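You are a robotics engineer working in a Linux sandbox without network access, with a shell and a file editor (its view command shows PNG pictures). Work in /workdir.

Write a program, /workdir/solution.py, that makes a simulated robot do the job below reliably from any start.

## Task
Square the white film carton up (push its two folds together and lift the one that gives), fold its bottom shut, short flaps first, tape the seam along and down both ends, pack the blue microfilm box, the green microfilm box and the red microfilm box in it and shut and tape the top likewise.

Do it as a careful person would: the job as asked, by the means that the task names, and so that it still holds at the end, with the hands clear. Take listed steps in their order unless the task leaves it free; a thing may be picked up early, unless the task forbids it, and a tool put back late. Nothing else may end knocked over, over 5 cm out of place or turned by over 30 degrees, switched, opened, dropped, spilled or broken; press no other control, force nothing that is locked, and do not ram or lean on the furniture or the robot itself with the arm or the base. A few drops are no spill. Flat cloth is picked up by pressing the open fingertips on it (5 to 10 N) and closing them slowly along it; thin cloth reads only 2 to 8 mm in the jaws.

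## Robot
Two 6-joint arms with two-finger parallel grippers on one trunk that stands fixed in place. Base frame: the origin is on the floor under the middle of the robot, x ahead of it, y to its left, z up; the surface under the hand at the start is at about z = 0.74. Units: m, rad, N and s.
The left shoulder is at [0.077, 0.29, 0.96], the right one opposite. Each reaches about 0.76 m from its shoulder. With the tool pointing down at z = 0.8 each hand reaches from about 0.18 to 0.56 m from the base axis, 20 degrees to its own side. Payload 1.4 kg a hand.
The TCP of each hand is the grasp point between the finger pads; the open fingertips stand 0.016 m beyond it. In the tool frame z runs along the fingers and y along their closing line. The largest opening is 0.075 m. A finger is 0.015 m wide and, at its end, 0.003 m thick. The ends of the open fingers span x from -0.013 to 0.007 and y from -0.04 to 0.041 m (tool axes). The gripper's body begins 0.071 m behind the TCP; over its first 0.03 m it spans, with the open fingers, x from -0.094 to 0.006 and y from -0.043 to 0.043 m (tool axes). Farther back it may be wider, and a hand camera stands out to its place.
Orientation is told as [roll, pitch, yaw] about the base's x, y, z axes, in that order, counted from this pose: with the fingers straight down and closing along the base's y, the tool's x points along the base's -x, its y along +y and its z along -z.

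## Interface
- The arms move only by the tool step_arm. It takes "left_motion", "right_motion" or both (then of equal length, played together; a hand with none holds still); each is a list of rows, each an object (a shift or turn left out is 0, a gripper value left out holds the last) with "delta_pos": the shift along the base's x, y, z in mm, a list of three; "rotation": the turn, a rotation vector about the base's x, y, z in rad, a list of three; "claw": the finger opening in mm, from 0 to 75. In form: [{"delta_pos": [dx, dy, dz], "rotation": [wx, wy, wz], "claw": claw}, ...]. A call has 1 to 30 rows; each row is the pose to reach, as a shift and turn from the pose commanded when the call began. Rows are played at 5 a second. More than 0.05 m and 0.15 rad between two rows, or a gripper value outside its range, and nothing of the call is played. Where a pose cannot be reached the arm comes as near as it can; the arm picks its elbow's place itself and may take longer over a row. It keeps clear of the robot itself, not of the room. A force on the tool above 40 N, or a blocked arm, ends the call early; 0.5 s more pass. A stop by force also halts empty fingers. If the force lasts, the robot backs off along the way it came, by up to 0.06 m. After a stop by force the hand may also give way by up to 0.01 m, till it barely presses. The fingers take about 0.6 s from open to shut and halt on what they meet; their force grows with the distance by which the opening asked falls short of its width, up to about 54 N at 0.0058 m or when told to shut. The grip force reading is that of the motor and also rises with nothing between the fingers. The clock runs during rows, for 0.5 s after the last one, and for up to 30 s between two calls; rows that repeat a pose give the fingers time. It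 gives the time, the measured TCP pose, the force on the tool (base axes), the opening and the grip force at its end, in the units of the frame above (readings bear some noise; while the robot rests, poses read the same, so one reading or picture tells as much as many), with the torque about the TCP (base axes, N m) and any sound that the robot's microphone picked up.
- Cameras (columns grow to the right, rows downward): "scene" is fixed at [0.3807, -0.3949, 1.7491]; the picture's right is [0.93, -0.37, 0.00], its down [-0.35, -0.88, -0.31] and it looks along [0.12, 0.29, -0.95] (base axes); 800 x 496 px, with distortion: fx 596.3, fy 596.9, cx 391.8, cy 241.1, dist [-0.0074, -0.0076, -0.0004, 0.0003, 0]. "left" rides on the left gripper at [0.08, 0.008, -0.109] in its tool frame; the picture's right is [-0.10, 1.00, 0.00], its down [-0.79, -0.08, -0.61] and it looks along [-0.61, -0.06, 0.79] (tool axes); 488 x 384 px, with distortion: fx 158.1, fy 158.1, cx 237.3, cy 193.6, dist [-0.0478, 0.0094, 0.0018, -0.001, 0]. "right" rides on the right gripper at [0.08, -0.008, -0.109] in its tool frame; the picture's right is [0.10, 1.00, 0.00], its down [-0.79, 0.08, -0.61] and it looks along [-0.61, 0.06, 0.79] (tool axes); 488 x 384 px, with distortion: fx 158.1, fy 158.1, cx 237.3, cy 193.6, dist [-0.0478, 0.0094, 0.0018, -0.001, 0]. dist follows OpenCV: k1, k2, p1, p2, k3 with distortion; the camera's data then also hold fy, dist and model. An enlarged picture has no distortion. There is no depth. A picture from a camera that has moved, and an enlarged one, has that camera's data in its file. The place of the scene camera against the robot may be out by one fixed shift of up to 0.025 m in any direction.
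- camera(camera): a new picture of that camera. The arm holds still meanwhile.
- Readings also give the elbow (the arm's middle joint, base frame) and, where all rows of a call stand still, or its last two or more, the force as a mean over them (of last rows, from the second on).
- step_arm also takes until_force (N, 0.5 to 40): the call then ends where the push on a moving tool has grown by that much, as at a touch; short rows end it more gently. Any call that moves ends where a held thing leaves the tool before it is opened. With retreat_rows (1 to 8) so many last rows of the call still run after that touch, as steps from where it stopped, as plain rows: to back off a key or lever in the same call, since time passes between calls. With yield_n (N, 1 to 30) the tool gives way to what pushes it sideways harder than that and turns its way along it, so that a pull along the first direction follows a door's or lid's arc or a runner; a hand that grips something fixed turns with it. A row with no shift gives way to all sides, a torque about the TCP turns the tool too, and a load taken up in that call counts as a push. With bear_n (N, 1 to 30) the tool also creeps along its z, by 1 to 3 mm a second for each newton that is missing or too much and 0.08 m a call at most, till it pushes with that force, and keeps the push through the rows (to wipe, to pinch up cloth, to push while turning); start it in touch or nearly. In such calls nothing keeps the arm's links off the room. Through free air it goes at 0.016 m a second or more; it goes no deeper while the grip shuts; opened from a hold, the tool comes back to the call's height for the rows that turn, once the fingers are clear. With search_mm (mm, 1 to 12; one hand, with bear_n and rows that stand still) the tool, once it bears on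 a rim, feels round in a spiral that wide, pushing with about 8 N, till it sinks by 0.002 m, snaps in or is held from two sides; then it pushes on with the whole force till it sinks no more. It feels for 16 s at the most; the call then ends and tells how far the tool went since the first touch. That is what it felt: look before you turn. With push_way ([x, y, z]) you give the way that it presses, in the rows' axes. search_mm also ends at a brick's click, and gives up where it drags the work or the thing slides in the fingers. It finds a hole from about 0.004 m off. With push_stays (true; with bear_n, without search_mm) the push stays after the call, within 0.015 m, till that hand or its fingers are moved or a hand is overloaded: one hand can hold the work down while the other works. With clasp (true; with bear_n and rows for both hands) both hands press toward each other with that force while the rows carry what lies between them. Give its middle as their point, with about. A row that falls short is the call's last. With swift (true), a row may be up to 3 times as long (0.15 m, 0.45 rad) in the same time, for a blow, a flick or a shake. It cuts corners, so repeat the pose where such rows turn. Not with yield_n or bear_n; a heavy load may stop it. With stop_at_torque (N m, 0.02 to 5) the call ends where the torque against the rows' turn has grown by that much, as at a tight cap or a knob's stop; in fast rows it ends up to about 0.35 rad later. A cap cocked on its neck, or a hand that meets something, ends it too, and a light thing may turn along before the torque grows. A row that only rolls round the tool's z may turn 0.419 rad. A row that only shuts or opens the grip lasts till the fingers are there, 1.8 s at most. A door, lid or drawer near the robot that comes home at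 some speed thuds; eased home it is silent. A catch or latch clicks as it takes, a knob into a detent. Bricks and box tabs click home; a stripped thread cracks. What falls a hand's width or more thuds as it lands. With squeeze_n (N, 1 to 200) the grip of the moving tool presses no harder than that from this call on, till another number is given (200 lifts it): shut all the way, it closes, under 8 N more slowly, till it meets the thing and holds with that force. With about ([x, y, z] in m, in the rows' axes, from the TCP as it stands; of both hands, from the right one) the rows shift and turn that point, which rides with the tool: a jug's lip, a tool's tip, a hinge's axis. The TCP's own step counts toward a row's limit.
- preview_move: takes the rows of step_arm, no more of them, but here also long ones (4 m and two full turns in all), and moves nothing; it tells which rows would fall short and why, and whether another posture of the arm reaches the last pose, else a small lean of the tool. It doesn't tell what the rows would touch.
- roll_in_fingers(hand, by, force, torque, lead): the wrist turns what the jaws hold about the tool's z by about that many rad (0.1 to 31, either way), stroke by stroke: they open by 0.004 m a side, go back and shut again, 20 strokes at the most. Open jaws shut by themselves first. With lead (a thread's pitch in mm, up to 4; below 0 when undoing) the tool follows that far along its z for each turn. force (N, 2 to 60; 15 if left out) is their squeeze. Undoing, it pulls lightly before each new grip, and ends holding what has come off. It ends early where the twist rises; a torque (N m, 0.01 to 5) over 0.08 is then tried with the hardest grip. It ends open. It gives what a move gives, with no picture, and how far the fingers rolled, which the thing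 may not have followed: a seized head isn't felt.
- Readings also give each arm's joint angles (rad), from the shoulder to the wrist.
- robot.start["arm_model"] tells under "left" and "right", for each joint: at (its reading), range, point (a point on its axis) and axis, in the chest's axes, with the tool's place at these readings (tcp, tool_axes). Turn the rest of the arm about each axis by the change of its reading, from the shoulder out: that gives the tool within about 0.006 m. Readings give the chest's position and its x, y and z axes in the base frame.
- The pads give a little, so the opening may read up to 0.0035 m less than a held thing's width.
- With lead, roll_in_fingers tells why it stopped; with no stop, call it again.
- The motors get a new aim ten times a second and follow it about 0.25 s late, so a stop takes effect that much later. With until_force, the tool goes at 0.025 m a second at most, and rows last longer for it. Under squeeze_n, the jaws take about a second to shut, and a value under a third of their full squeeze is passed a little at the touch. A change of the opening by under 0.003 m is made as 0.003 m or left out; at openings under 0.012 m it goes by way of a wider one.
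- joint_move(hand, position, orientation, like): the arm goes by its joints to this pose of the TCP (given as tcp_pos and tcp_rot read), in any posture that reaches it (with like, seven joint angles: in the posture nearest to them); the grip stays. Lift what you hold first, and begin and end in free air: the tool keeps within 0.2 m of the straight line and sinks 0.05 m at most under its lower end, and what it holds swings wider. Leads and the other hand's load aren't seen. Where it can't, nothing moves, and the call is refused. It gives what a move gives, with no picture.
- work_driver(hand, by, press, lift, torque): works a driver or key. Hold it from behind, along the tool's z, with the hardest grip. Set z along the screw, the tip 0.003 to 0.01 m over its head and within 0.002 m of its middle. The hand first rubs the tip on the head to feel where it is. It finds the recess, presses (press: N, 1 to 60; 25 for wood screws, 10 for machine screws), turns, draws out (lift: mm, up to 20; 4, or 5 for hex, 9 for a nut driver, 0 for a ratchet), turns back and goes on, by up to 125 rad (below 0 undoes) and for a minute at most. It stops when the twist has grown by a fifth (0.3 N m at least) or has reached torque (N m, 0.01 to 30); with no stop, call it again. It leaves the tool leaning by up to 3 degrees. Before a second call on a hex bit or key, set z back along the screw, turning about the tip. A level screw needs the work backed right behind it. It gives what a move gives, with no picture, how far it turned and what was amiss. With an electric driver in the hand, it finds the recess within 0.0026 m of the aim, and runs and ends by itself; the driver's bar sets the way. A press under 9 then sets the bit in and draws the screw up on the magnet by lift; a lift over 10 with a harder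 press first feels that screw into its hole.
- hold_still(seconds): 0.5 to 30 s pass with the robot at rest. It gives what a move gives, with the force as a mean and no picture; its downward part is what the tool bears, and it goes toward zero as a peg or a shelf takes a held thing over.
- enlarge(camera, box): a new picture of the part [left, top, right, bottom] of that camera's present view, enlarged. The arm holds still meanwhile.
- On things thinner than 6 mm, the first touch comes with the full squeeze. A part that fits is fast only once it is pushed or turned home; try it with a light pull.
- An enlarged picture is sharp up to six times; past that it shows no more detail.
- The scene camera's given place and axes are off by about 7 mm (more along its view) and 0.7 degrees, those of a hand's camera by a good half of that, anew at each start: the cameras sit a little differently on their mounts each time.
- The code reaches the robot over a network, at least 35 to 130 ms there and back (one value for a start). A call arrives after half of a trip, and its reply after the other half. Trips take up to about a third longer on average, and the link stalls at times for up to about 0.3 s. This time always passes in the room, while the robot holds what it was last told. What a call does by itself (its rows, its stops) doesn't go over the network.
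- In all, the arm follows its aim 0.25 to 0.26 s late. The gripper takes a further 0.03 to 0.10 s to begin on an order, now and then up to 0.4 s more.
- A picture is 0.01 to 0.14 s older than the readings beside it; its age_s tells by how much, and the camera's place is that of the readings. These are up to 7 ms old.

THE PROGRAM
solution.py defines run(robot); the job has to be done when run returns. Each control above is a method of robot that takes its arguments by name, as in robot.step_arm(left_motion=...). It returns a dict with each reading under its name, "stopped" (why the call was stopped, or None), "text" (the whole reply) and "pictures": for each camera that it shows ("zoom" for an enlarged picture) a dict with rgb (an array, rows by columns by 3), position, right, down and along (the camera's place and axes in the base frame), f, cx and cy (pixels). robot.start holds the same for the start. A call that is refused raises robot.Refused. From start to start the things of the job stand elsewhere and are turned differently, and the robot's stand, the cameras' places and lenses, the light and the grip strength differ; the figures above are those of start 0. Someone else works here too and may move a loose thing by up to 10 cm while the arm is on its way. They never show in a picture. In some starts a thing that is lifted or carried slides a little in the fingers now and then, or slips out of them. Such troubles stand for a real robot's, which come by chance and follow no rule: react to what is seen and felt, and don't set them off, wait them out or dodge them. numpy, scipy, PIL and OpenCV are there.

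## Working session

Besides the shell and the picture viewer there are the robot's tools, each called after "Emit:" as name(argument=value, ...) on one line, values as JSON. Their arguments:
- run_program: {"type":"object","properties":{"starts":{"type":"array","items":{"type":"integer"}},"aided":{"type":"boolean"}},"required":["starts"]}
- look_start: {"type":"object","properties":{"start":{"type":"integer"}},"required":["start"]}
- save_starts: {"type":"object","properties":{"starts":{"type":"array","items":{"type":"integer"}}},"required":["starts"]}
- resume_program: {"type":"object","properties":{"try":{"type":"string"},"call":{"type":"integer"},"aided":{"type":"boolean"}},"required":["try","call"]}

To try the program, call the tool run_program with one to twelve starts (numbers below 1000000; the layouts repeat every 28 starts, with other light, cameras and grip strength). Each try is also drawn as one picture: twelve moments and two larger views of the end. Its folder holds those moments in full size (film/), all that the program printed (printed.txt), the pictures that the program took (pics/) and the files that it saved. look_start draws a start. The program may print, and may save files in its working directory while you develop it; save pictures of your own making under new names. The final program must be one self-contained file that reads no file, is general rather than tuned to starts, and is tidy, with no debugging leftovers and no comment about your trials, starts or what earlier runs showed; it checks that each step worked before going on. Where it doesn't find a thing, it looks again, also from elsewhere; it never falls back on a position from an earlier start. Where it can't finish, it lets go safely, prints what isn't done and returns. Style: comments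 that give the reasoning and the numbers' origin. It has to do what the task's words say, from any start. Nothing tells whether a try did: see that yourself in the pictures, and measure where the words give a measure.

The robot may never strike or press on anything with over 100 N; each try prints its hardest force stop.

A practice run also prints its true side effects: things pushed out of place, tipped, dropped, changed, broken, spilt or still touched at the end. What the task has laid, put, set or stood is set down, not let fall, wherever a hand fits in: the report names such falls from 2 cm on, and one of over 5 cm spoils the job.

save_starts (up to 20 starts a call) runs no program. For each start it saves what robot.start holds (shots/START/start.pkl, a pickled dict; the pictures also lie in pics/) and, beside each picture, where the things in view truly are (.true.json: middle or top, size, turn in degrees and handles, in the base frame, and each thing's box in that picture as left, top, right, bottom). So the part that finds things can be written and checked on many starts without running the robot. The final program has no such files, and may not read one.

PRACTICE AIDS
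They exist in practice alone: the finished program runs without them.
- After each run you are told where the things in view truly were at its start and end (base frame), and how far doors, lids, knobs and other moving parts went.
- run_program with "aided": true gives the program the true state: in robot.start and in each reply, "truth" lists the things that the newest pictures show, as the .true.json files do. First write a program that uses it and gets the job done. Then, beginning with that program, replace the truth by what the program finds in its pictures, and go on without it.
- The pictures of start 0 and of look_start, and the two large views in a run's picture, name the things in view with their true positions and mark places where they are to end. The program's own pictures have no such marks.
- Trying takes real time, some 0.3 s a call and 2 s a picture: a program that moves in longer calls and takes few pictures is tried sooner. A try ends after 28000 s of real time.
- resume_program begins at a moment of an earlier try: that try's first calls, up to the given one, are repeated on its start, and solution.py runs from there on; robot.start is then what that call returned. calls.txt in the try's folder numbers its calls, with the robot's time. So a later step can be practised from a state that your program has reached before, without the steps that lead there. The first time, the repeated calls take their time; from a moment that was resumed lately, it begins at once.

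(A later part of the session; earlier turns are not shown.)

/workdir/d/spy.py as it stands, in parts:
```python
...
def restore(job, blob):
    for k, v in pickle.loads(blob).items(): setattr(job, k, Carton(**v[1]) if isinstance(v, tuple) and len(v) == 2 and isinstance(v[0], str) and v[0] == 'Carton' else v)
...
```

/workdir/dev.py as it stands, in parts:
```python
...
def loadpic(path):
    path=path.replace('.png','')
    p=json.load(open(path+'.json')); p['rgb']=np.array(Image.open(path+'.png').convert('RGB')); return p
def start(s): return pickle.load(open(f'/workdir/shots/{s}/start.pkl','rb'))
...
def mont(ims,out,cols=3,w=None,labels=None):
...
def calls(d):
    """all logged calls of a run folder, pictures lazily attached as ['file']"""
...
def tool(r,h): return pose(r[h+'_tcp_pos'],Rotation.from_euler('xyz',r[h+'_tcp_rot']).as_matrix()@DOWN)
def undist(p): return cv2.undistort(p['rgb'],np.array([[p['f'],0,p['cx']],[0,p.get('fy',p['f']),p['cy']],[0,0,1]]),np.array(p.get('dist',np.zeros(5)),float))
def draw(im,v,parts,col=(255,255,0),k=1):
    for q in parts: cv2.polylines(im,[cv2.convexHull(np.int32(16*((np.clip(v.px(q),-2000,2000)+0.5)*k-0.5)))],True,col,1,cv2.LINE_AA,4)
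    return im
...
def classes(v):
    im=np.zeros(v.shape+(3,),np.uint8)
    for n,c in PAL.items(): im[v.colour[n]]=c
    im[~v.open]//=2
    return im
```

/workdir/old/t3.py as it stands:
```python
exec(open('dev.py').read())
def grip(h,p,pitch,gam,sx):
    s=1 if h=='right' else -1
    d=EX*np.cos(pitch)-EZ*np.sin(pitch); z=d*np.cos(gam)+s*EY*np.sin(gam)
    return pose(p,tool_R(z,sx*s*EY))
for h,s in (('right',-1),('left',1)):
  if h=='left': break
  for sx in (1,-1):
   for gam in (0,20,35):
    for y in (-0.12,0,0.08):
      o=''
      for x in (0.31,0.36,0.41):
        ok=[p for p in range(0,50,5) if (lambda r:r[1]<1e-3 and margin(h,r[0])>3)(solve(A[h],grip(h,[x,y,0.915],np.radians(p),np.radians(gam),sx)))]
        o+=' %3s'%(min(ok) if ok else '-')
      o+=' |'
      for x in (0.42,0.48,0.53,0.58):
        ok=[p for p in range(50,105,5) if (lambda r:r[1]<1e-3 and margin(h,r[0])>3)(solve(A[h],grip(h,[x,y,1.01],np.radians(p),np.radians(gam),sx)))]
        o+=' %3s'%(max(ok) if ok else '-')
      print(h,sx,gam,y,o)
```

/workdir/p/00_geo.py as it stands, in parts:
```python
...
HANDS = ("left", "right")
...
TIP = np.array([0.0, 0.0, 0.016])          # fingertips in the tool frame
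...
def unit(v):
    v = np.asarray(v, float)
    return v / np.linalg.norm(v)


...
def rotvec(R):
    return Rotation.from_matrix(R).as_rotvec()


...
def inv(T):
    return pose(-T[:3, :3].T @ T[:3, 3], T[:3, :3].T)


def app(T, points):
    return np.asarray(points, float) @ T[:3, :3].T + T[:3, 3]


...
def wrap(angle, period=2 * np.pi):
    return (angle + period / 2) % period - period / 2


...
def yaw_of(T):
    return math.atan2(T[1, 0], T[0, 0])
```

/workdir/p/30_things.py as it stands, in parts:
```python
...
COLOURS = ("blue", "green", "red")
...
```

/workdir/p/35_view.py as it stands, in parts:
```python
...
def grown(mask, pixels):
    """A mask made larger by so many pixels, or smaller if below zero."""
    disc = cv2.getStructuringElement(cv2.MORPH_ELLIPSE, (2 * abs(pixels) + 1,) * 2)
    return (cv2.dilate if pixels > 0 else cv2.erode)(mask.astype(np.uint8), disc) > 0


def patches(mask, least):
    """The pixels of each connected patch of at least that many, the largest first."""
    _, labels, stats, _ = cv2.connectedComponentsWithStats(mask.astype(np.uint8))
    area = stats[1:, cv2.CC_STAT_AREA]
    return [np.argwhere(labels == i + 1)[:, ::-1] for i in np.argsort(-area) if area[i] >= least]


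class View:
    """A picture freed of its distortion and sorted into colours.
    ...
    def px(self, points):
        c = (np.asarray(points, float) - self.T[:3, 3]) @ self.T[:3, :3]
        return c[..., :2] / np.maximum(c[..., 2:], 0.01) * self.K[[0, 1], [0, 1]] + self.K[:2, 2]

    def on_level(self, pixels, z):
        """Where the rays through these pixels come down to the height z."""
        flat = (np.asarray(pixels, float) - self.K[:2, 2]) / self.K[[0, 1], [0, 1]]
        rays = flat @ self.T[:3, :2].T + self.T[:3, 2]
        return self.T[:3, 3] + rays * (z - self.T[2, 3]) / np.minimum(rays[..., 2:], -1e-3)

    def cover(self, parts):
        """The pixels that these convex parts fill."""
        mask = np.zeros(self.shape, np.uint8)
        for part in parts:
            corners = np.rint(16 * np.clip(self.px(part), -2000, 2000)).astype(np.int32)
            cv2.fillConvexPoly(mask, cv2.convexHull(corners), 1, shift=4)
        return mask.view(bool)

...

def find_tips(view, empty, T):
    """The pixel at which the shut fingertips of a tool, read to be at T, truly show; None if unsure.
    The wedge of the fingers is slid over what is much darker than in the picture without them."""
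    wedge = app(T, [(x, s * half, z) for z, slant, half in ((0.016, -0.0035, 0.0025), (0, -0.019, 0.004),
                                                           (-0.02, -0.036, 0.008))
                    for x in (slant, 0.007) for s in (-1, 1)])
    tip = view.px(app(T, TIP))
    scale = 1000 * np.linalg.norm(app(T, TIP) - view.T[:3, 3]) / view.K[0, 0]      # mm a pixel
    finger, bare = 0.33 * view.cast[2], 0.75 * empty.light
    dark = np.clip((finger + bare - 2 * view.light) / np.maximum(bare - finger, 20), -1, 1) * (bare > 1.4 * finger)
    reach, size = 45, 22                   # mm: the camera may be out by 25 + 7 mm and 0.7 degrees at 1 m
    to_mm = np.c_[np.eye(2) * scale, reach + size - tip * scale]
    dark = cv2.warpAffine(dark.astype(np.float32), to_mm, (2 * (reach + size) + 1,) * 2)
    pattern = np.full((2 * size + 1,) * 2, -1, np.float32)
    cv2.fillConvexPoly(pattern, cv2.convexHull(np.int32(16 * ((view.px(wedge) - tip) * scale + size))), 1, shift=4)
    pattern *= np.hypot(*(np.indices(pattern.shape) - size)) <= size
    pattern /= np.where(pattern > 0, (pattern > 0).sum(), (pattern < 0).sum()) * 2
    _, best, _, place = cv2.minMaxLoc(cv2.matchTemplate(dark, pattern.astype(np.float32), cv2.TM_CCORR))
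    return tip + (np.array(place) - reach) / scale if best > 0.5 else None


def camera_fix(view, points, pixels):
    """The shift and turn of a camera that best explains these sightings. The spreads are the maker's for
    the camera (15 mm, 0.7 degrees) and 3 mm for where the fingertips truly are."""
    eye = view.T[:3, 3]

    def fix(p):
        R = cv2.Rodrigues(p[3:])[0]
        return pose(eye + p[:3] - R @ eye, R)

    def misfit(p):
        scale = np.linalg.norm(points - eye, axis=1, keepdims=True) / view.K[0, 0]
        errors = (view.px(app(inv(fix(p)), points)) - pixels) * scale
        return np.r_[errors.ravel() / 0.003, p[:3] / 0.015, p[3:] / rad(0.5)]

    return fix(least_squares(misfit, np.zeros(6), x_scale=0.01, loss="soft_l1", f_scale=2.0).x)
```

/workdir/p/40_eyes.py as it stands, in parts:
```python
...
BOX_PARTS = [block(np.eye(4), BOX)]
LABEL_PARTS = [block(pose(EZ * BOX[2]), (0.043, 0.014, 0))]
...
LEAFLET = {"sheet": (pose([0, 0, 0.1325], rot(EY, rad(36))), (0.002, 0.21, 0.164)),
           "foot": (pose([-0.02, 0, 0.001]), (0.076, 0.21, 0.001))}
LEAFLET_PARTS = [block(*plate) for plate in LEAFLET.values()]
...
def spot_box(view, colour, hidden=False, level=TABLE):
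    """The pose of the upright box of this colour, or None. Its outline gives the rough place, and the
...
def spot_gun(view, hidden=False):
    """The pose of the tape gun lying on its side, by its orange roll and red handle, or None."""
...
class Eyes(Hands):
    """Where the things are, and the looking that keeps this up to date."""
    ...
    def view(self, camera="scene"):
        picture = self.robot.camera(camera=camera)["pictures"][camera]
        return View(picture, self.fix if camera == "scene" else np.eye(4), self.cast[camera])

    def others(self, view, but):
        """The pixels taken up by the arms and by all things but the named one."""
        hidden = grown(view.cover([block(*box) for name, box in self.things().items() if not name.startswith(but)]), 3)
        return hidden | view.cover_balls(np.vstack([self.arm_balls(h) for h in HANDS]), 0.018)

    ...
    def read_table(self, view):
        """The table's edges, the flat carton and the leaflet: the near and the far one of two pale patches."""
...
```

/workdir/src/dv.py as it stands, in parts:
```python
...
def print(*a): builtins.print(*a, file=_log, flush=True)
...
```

```bash
cd /workdir; sed -i 's/^LEAFLET = .*/LEAFLET = {"sheet": (pose([-0.02, 0, 0.1325], rot(EY, rad(30))), (0.002, 0.21, 0.153)),/; s/"foot": (pose(\[-0.02, 0, 0.001\]), (0.076, 0.21, 0.001))/"foot": (pose([0, 0, 0.001]), (0.0965, 0.21, 0.001))/' p/40_eyes.py; cat > t1.py <<'E'
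exec(open('dev.py').read())
class R: pass
ims=[]
for d in sorted(glob.glob('runs/051*')):
    L=[c for c in calls(d) if 'file' in c]; s=int(d.split('start')[1]); r=R(); r.start=start(s); b=Eyes(r)
    c=[c for c in L if c['tag']=='table'][0]; restore=pickle.loads(c['belief']); b.fix=restore['fix']; b.reply=c['reply']; T=L[-1]['truth']
    p=loadpic(c['file']); v=View(p,b.fix,b.cast['scene']); b.read_table(v)
    def err(X,n,o=0,per=360):
        if X is None: return '   None  '
        if n not in T: return '?'
        return '(%d %d %.0f)'%(*((X[:2,3]-T[n]['centre'][:2])*1e3).round(),wrap(np.degrees(yaw_of(X))-T[n]['yaw']-o,per))
    o='%2d e%.2f l%.2f C%s L%s'%(s,b.front,b.left_edge,err(b.carton.place,'carton',90),err(b.leaflet,'leaflet',90))
    for c in COLOURS:
        X=spot_box(v,c); o+=' '+err(X,c+' microfilm box',0,180)
        if X is not None: b.boxes[c]=X
    o+=' G'+err(spot_gun(v,b.others(v,'gun')),'red tape gun')
    o+=' | '
    for c in L:
        if c['tag'] in('survey','hover gun'): o+=err(spot_gun(View(loadpic(c['file']),cast=b.cast['right'])),'red tape gun')
        elif 'hover' in c['tag']:
            k=c['tag'].split()[1]; p=loadpic(c['file']); w=View(p,cast=b.cast['left']); X=spot_box(w,k); o+=' '+k[0]+err(X,k+' microfilm box',0,180)
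            if X is None or len(ims)<3: ims.append(undist(p) if X is None else draw(undist(p),w,[app(X,BOX_PARTS[0]),app(X,LABEL_PARTS[0])])); ims.append(classes(w))
    print(o)
mont(ims,'a.jpg',4,440)
E
python3 t1.py
```

```text
 0 e0.30 l0.44 C(-2 -5 -0) L(-1 -4 -0) (-2 -8 -1) (-1 -11 1) (1 -7 0) G   None   | (9 -3 0)(8 -10 -2) b   None   g(3 1 5) r(0 -4 4)
 1 e0.35 l0.45 C(-2 0 -1) L(0 -1 0) (-3 2 -1) (-2 2 -0) (-2 2 1) G(2 2 2) | (22 17 6)(7 -15 2) b(6 -3 4) g(-3 1 3)
10 e0.30 l0.44 C(-7 -4 -0) L(-5 -6 -1)    None   (-4 -5 -0) (-4 -8 -0) G   None   | (14 -6 4) b(-4 -2 0) g(-4 0 0) r(5 0 1)
12 e0.20 l0.38 C(-2 10 -1) L(-2 -15 -1) (7 -12 -2) (0 -8 -1) (6 -5 -1) G(-8 20 -1) | (4 -18 -1)(6 -11 0) b(1 -6 1) g(1 4 1) r(5 -2 1)
17 e0.26 l0.54 C(4 5 -1) L(5 -1 0) (4 1 -0) (3 2 -2) (1 0 -2) G   None   | (-1 20 2)(-4 5 2) b   None   g   None   r(-1 0 2)
19 e0.30 l0.37 C(-3 -17 -0) L?    None   (-3 -18 1) (-4 -19 -3) G   None   | (0 -9 1)(13 -7 -3) b(5 0 -0) g   None   r(-1 2 -2)
21 e0.20 l0.38 C(-1 3 -1) L(-5 2 -0)    None   (4 -6 -1) (-3 -1 -0) G(-1 26 0) | (-6 -1 2)(-3 -7 2) b(4 -3 -2) g(4 -3 -1) r(2 -3 -1)
23 e0.30 l0.54 C(4 -2 -0) L(8 2 1)    None   (3 0 0) (4 3 -0) G(11 0 2) | (-10 6 1)(-3 7 5) b(1 2 -0) g(-2 -1 -2) r(2 0 -1)
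25 e0.30 l0.44 C(-3 5 -1) L(-6 -4 -0) (-3 3 -1) (-2 -2 -0) (-8 1 -1) G   None   | (10 -9 1)(4 5 6) b(3 -4 -1) g(-2 -6 -1)
 3 e0.19 l0.49 C(-6 -6 -1) L(-4 -14 -1)    None   (-3 -7 -2) (-4 -10 -0) G   None   | (19 -10 -2)(10 -10 -4) b(3 -5 -0) g(4 2 -1) r(5 -3 -1)
```

View /workdir/v/a.jpg

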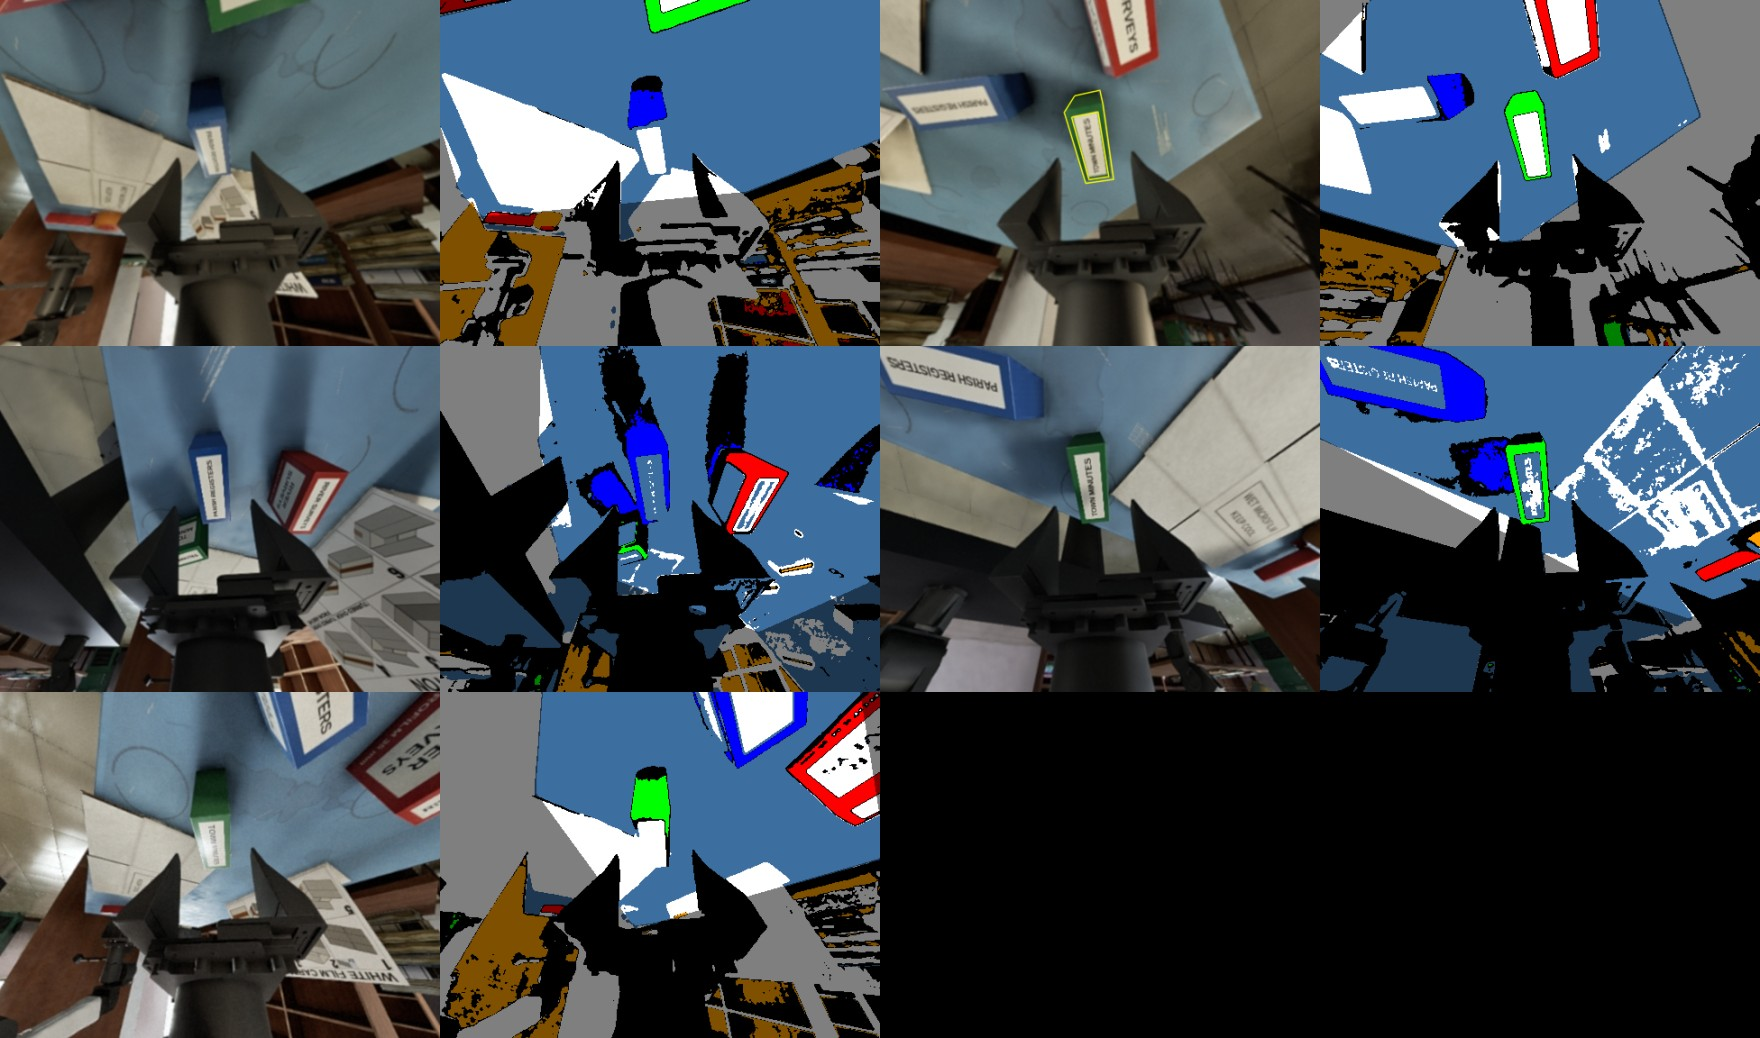

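```bash
cd /workdir; cat > t2.py <<'E'
exec(open('dev.py').read())
ims=[]
for s in (19,12,0,3):
    d=glob.glob('runs/051_start%d'%s)[0]
    L=[c for c in calls(d) if 'file' in c and c['tag']=='cal']; E=View(loadpic(L[0]['file'])); P=[];U=[]
    for c in L[1:]:
        h=min(HANDS,key=lambda h:c['reply'][h+'_tcp_pos'][2])
        p=loadpic(c['file']); v=View(p,cast=E.cast); T=tool(c['reply'],h); u=find_tips(v,E,T); tip=v.px(app(T,TIP))
        k=5; im=cv2.resize(undist(p),None,fx=k,fy=k,interpolation=cv2.INTER_CUBIC)
        cv2.circle(im,np.int32((tip+.5)*k),4,(255,0,0),1)
        if u is not None: cv2.circle(im,np.int32((u+.5)*k),4,(255,255,0),1); P.append(app(T,TIP)); U.append(u); print(s,h,P[-1],T[:3,2],(E.on_level(u,P[-1][2])-P[-1])*1e3)
        x,y=(tip*k).astype(int); ims.append(cv2.copyMakeBorder(im,150,150,150,150,0)[y:y+300,x:x+300])
    while len(ims)%6: ims.append(ims[-1]*0)
    F=camera_fix(E,np.array(P),np.array(U)); print(app(F,E.T[:3,3])-E.T[:3,3],np.degrees(rotvec(F[:3,:3])))
mont(ims,'a.jpg',6,300)
E
python3 t2.py
```

```text
19 left [0.398 0.241 0.88 ] [ 0.    -0.703 -0.711] [-0.304 28.896  0.   ]
19 left [0.44 0.16 0.88] [ 0.002 -0.706 -0.708] [-6.815 32.989  0.   ]
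19 right [ 0.359 -0.1    0.879] [ 0.352 -0.613 -0.707] [-7.977 10.515  0.   ]
19 right [ 0.439 -0.2    0.879] [ 0.348 -0.611 -0.711] [-5.326  7.182  0.   ]
19 right [ 0.44  -0.341  0.881] [ 0.006 -0.711 -0.703] [ 5.003 31.257  0.   ]
[ 0.003 -0.004 -0.01 ] [-0.479  0.054 -0.251]
12 left [0.439 0.28  0.88 ] [-0.003 -0.703 -0.711] [-8.246 40.708  0.   ]
12 left [0.361 0.16  0.88 ] [ 0.003 -0.707 -0.707] [ -0.547 -15.691   0.   ]
12 left [ 0.44  -0.08   0.882] [ 0.001 -0.708 -0.706] [ -3.327 -14.905   0.   ]
12 right [ 0.441 -0.1    0.881] [ 0.004  0.706 -0.708] [ -3.376 -30.251  -0.   ]
12 right [ 0.44 -0.2   0.88] [ 0.006  0.705 -0.709] [ -2.411 -30.75    0.   ]
12 right [ 0.44  -0.341  0.881] [ 0.     0.707 -0.707] [ -2.373 -30.552   0.   ]
[ 0.018  0.011 -0.06 ] [ 0.111 -0.178 -0.22 ]
0 left [0.441 0.281 0.88 ] [-0.002 -0.705 -0.709] [32.309 31.671  0.   ]
0 left [0.401 0.122 0.878] [-0.    -0.705 -0.71 ] [29.173 28.666  0.   ]
0 right [ 0.44 -0.1   0.88] [ 0.35  -0.607 -0.714] [30.981 27.882  0.   ]
0 right [ 0.439 -0.2    0.878] [ 0.35  -0.612 -0.709] [31.839 26.154  0.   ]
0 right [ 0.44  -0.341  0.881] [-0.001 -0.71  -0.705] [32.729 25.209  0.   ]
[-0.026 -0.02  -0.005] [-0.279  0.36  -0.052]
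3 left [0.401 0.28  0.882] [-0.001 -0.705 -0.71 ] [-26.09   -8.862   0.   ]
3 left [0.361 0.16  0.879] [ 0.    -0.706 -0.708] [-28.385   3.232   0.   ]
3 left [ 0.438 -0.081  0.882] [-0.004 -0.708 -0.706] [-26.408 -11.237   0.   ]
3 right [ 0.441 -0.102  0.876] [ 0.351 -0.613 -0.708] [-17.231  -1.029   0.   ]
3 right [ 0.44  -0.242  0.877] [ 0.352 -0.613 -0.707] [-18.668  -4.855   0.   ]
3 right [ 0.442 -0.342  0.879] [ 0.009 -0.707 -0.707] [-14.72   -1.559   0.   ]
[ 0.012  0.006 -0.004] [ 0.18  -0.177 -0.733]
```

View /workdir/v/a.jpg

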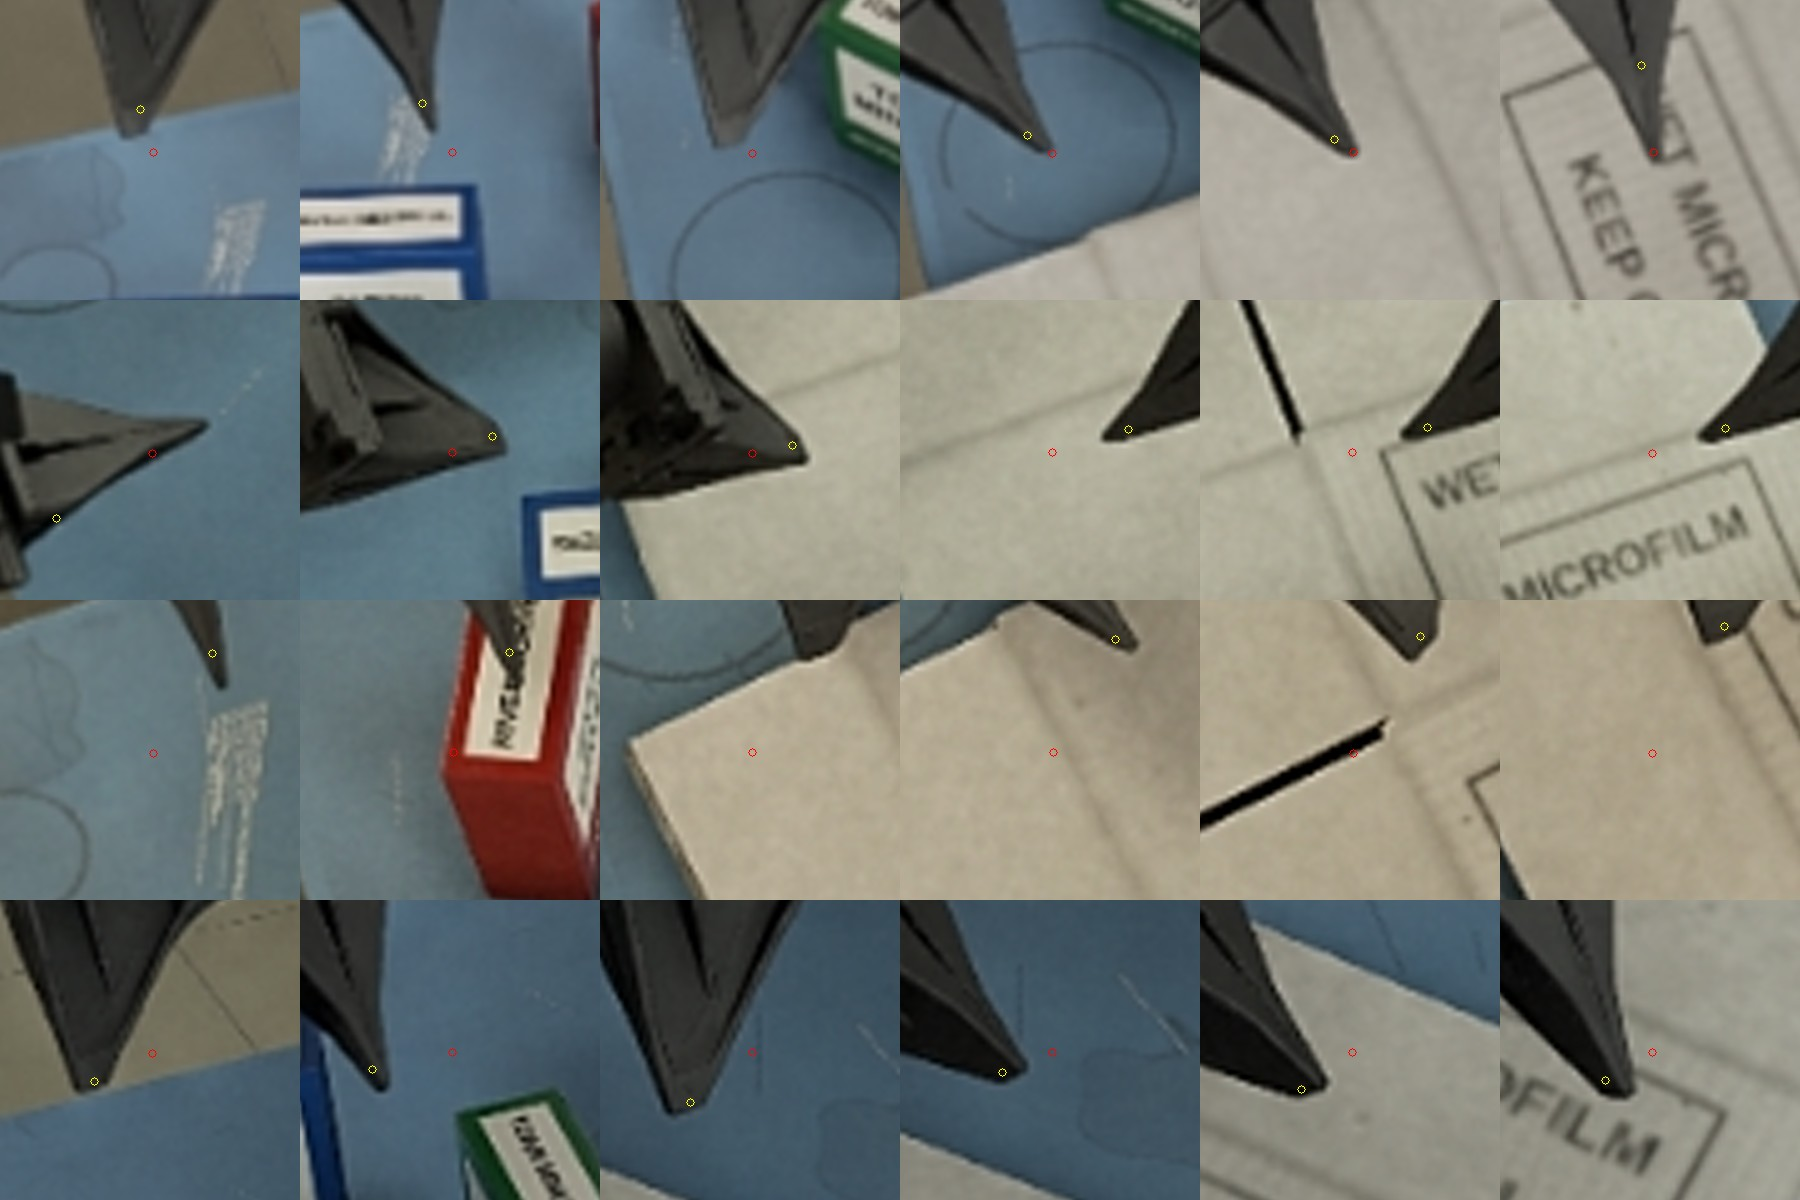

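```bash
cd /workdir; python3 - <<'E'
s=open('p/35_view.py').read()
a=s.index('def find_tips'); b=s.index('def camera_fix')
s=s[:a]+'''def find_tips(view, empty, T):
    """The pixel at which the shut fingertips of a tool, read to be at T, truly show; None if unsure.
    Fingers are what is no longer blue over the table, or far darker than any shadow over card."""
    wedge = app(T, [(x, s * half, z) for z, slant, half in ((0.016, -0.0035, 0.002), (0, -0.019, 0.004))
                    for x in (slant, 0.007) for s in (-1, 1)])
    tip = view.px(app(T, TIP))
    along = unit(tip - view.px(T[:3, 3]))
    mm = view.K[0, 0] / np.linalg.norm(app(T, TIP) - view.T[:3, 3]) / 1000

    def end(pixels):
        reach = pixels @ along
        middle = pixels[reach > reach.max() - 5 * mm].mean(0)
        return middle + along * (reach.max() - middle @ along)

    blue, card = grown(empty.colour["table"], -1), empty.colour["white"] & empty.open
    fingers = blue & ~view.colour["table"] | card & (view.light < 0.62 * empty.light)
    # The camera may be out by 25 + 7 mm, and by 0.7 degrees at a metre.
    near = cv2.circle(np.zeros(view.shape, np.uint8), tip.astype(int), int(75 * mm), 1, -1) > 0
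    found = patches(grown(grown(fingers & near, 1), -1), 150 * mm * mm)
    if not found:
        return None
    point = end(found[0])
    ahead = cv2.circle(np.zeros(view.shape, np.uint8), point.astype(int), int(8 * mm), 1, -1) > 0
    if (near & (blue | card))[ahead].mean() < 0.9:
        return None
    return tip + point - end(np.argwhere(view.cover([wedge]))[:, ::-1]) + 0.5 * along


'''+s[b:]
open('p/35_view.py','w').write(s)
E
python3 t2.py | grep -v '^[0-9]' ; python3 - <<'E'
s=open('/workdir/t1.py').read()
s=s.replace("b.fix=restore['fix'];","""C=[x for x in L if x['tag']=='cal']; E=View(loadpic(C[0]['file'])); P=[];U=[]
    for x in C[1:]:
        h=min(HANDS,key=lambda h:x['reply'][h+'_tcp_pos'][2]); T=tool(x['reply'],h); u=find_tips(View(loadpic(x['file']),cast=E.cast),E,T)
        if u is not None: P.append(app(T,TIP)); U.append(u)
    b.fix=camera_fix(E,np.array(P),np.array(U)); print('     ',len(P),np.array([(E.on_level(u,p[2])-E.on_level(E.px(app(inv(b.fix),p)),p[2]))[:2]*1e3 for p,u in zip(P,U)]).round().astype(int).tolist());""").replace("restore=pickle.loads(c['belief']); ","")
s=s.replace("    for c in L:\n        if c['tag'] in","    for c in []:\n        if c['tag'] in").replace("mont(ims,'a.jpg',4,440)","")
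open('/workdir/t3.py','w').write(s)
E
cp v/a.jpg v/b.jpg; python3 t3.py
```

```text
[ 0.002  0.004 -0.011] [-0.091 -0.055 -0.207]
[ 0.005  0.012 -0.016] [ 0.128 -0.026  0.558]
[-0.026 -0.02   0.002] [-0.193  0.384 -0.138]
[ 0.013  0.012 -0.005] [ 0.124 -0.117 -0.855]
      6 [[1, 1], [-3, -4], [1, 0], [1, 2], [0, 0], [0, 0]]
 0 e0.30 l0.44 C(-3 -1 -0) L(0 -2 0) (0 -3 -1) (0 -2 2) (0 -1 -1) G   None   | 
      5 [[-1, -1], [3, -2], [3, 3], [-2, 0], [-2, 0]]
 1 e0.35 l0.45 C(-5 -5 -0) L(-1 -3 -0) (-4 0 -2) (-3 -1 -0) (-3 0 1) G(0 -1 3) | 
      5 [[1, 0], [-2, 2], [1, 0], [-1, -5], [1, 2]]
10 e0.30 l0.44 C(-8 -1 -0) L(-8 -6 0)    None   (-5 -4 -3) (-5 -9 0) G   None   | 
      6 [[1, 2], [2, 0], [-3, 2], [-2, -3], [1, -3], [0, 1]]
12 e0.20 l0.39 C(0 -1 -0) L(1 -4 -1) (-1 -4 -1) (-3 -4 -1) (-2 -3 1) G   None   | 
      5 [[5, 3], [-3, -5], [-4, 0], [1, 1], [1, 1]]
17 e0.25 l0.54 C(4 0 -0) L(6 -2 0) (1 -3 1) (3 -1 -1) (-1 -2 3) G   None   | 
      4 [[-2, 2], [0, 0], [-1, -2], [2, 0]]
19 e0.30 l0.39 C(-1 -2 -0) L? (11 -43 -75) (-4 -3 -2) (-3 -2 -1) G   None   | 
      5 [[2, 2], [-3, 8], [-2, -3], [1, -6], [1, 0]]
21 e0.20 l0.39 C(-2 3 -1) L(-6 4 -1)    None   (0 -4 -2) (-4 -1 -1) G(-3 22 1) | 
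      6 [[1, 2], [2, 1], [1, -2], [-3, -2], [-3, 0], [1, 1]]
23 e0.30 l0.54 C(4 2 -0) L(7 6 1)    None   (2 3 0) (2 5 -1) G(10 4 1) | 
      6 [[4, 1], [-2, 1], [-3, 6], [-1, -4], [0, -3], [1, 1]]
25 e0.30 l0.44 C(-4 1 -1) L(-3 -4 -0) (-4 0 -0) (-2 -3 -1) (-5 -1 -1) G   None   | 
      5 [[-3, 2], [-5, -8], [4, 3], [1, 0], [2, 0]]
 3 e0.19 l0.49 C(-5 -4 -1) L(-6 -12 -1)    None   (-3 -6 -2) (-4 -10 -0) G   None   | 
```

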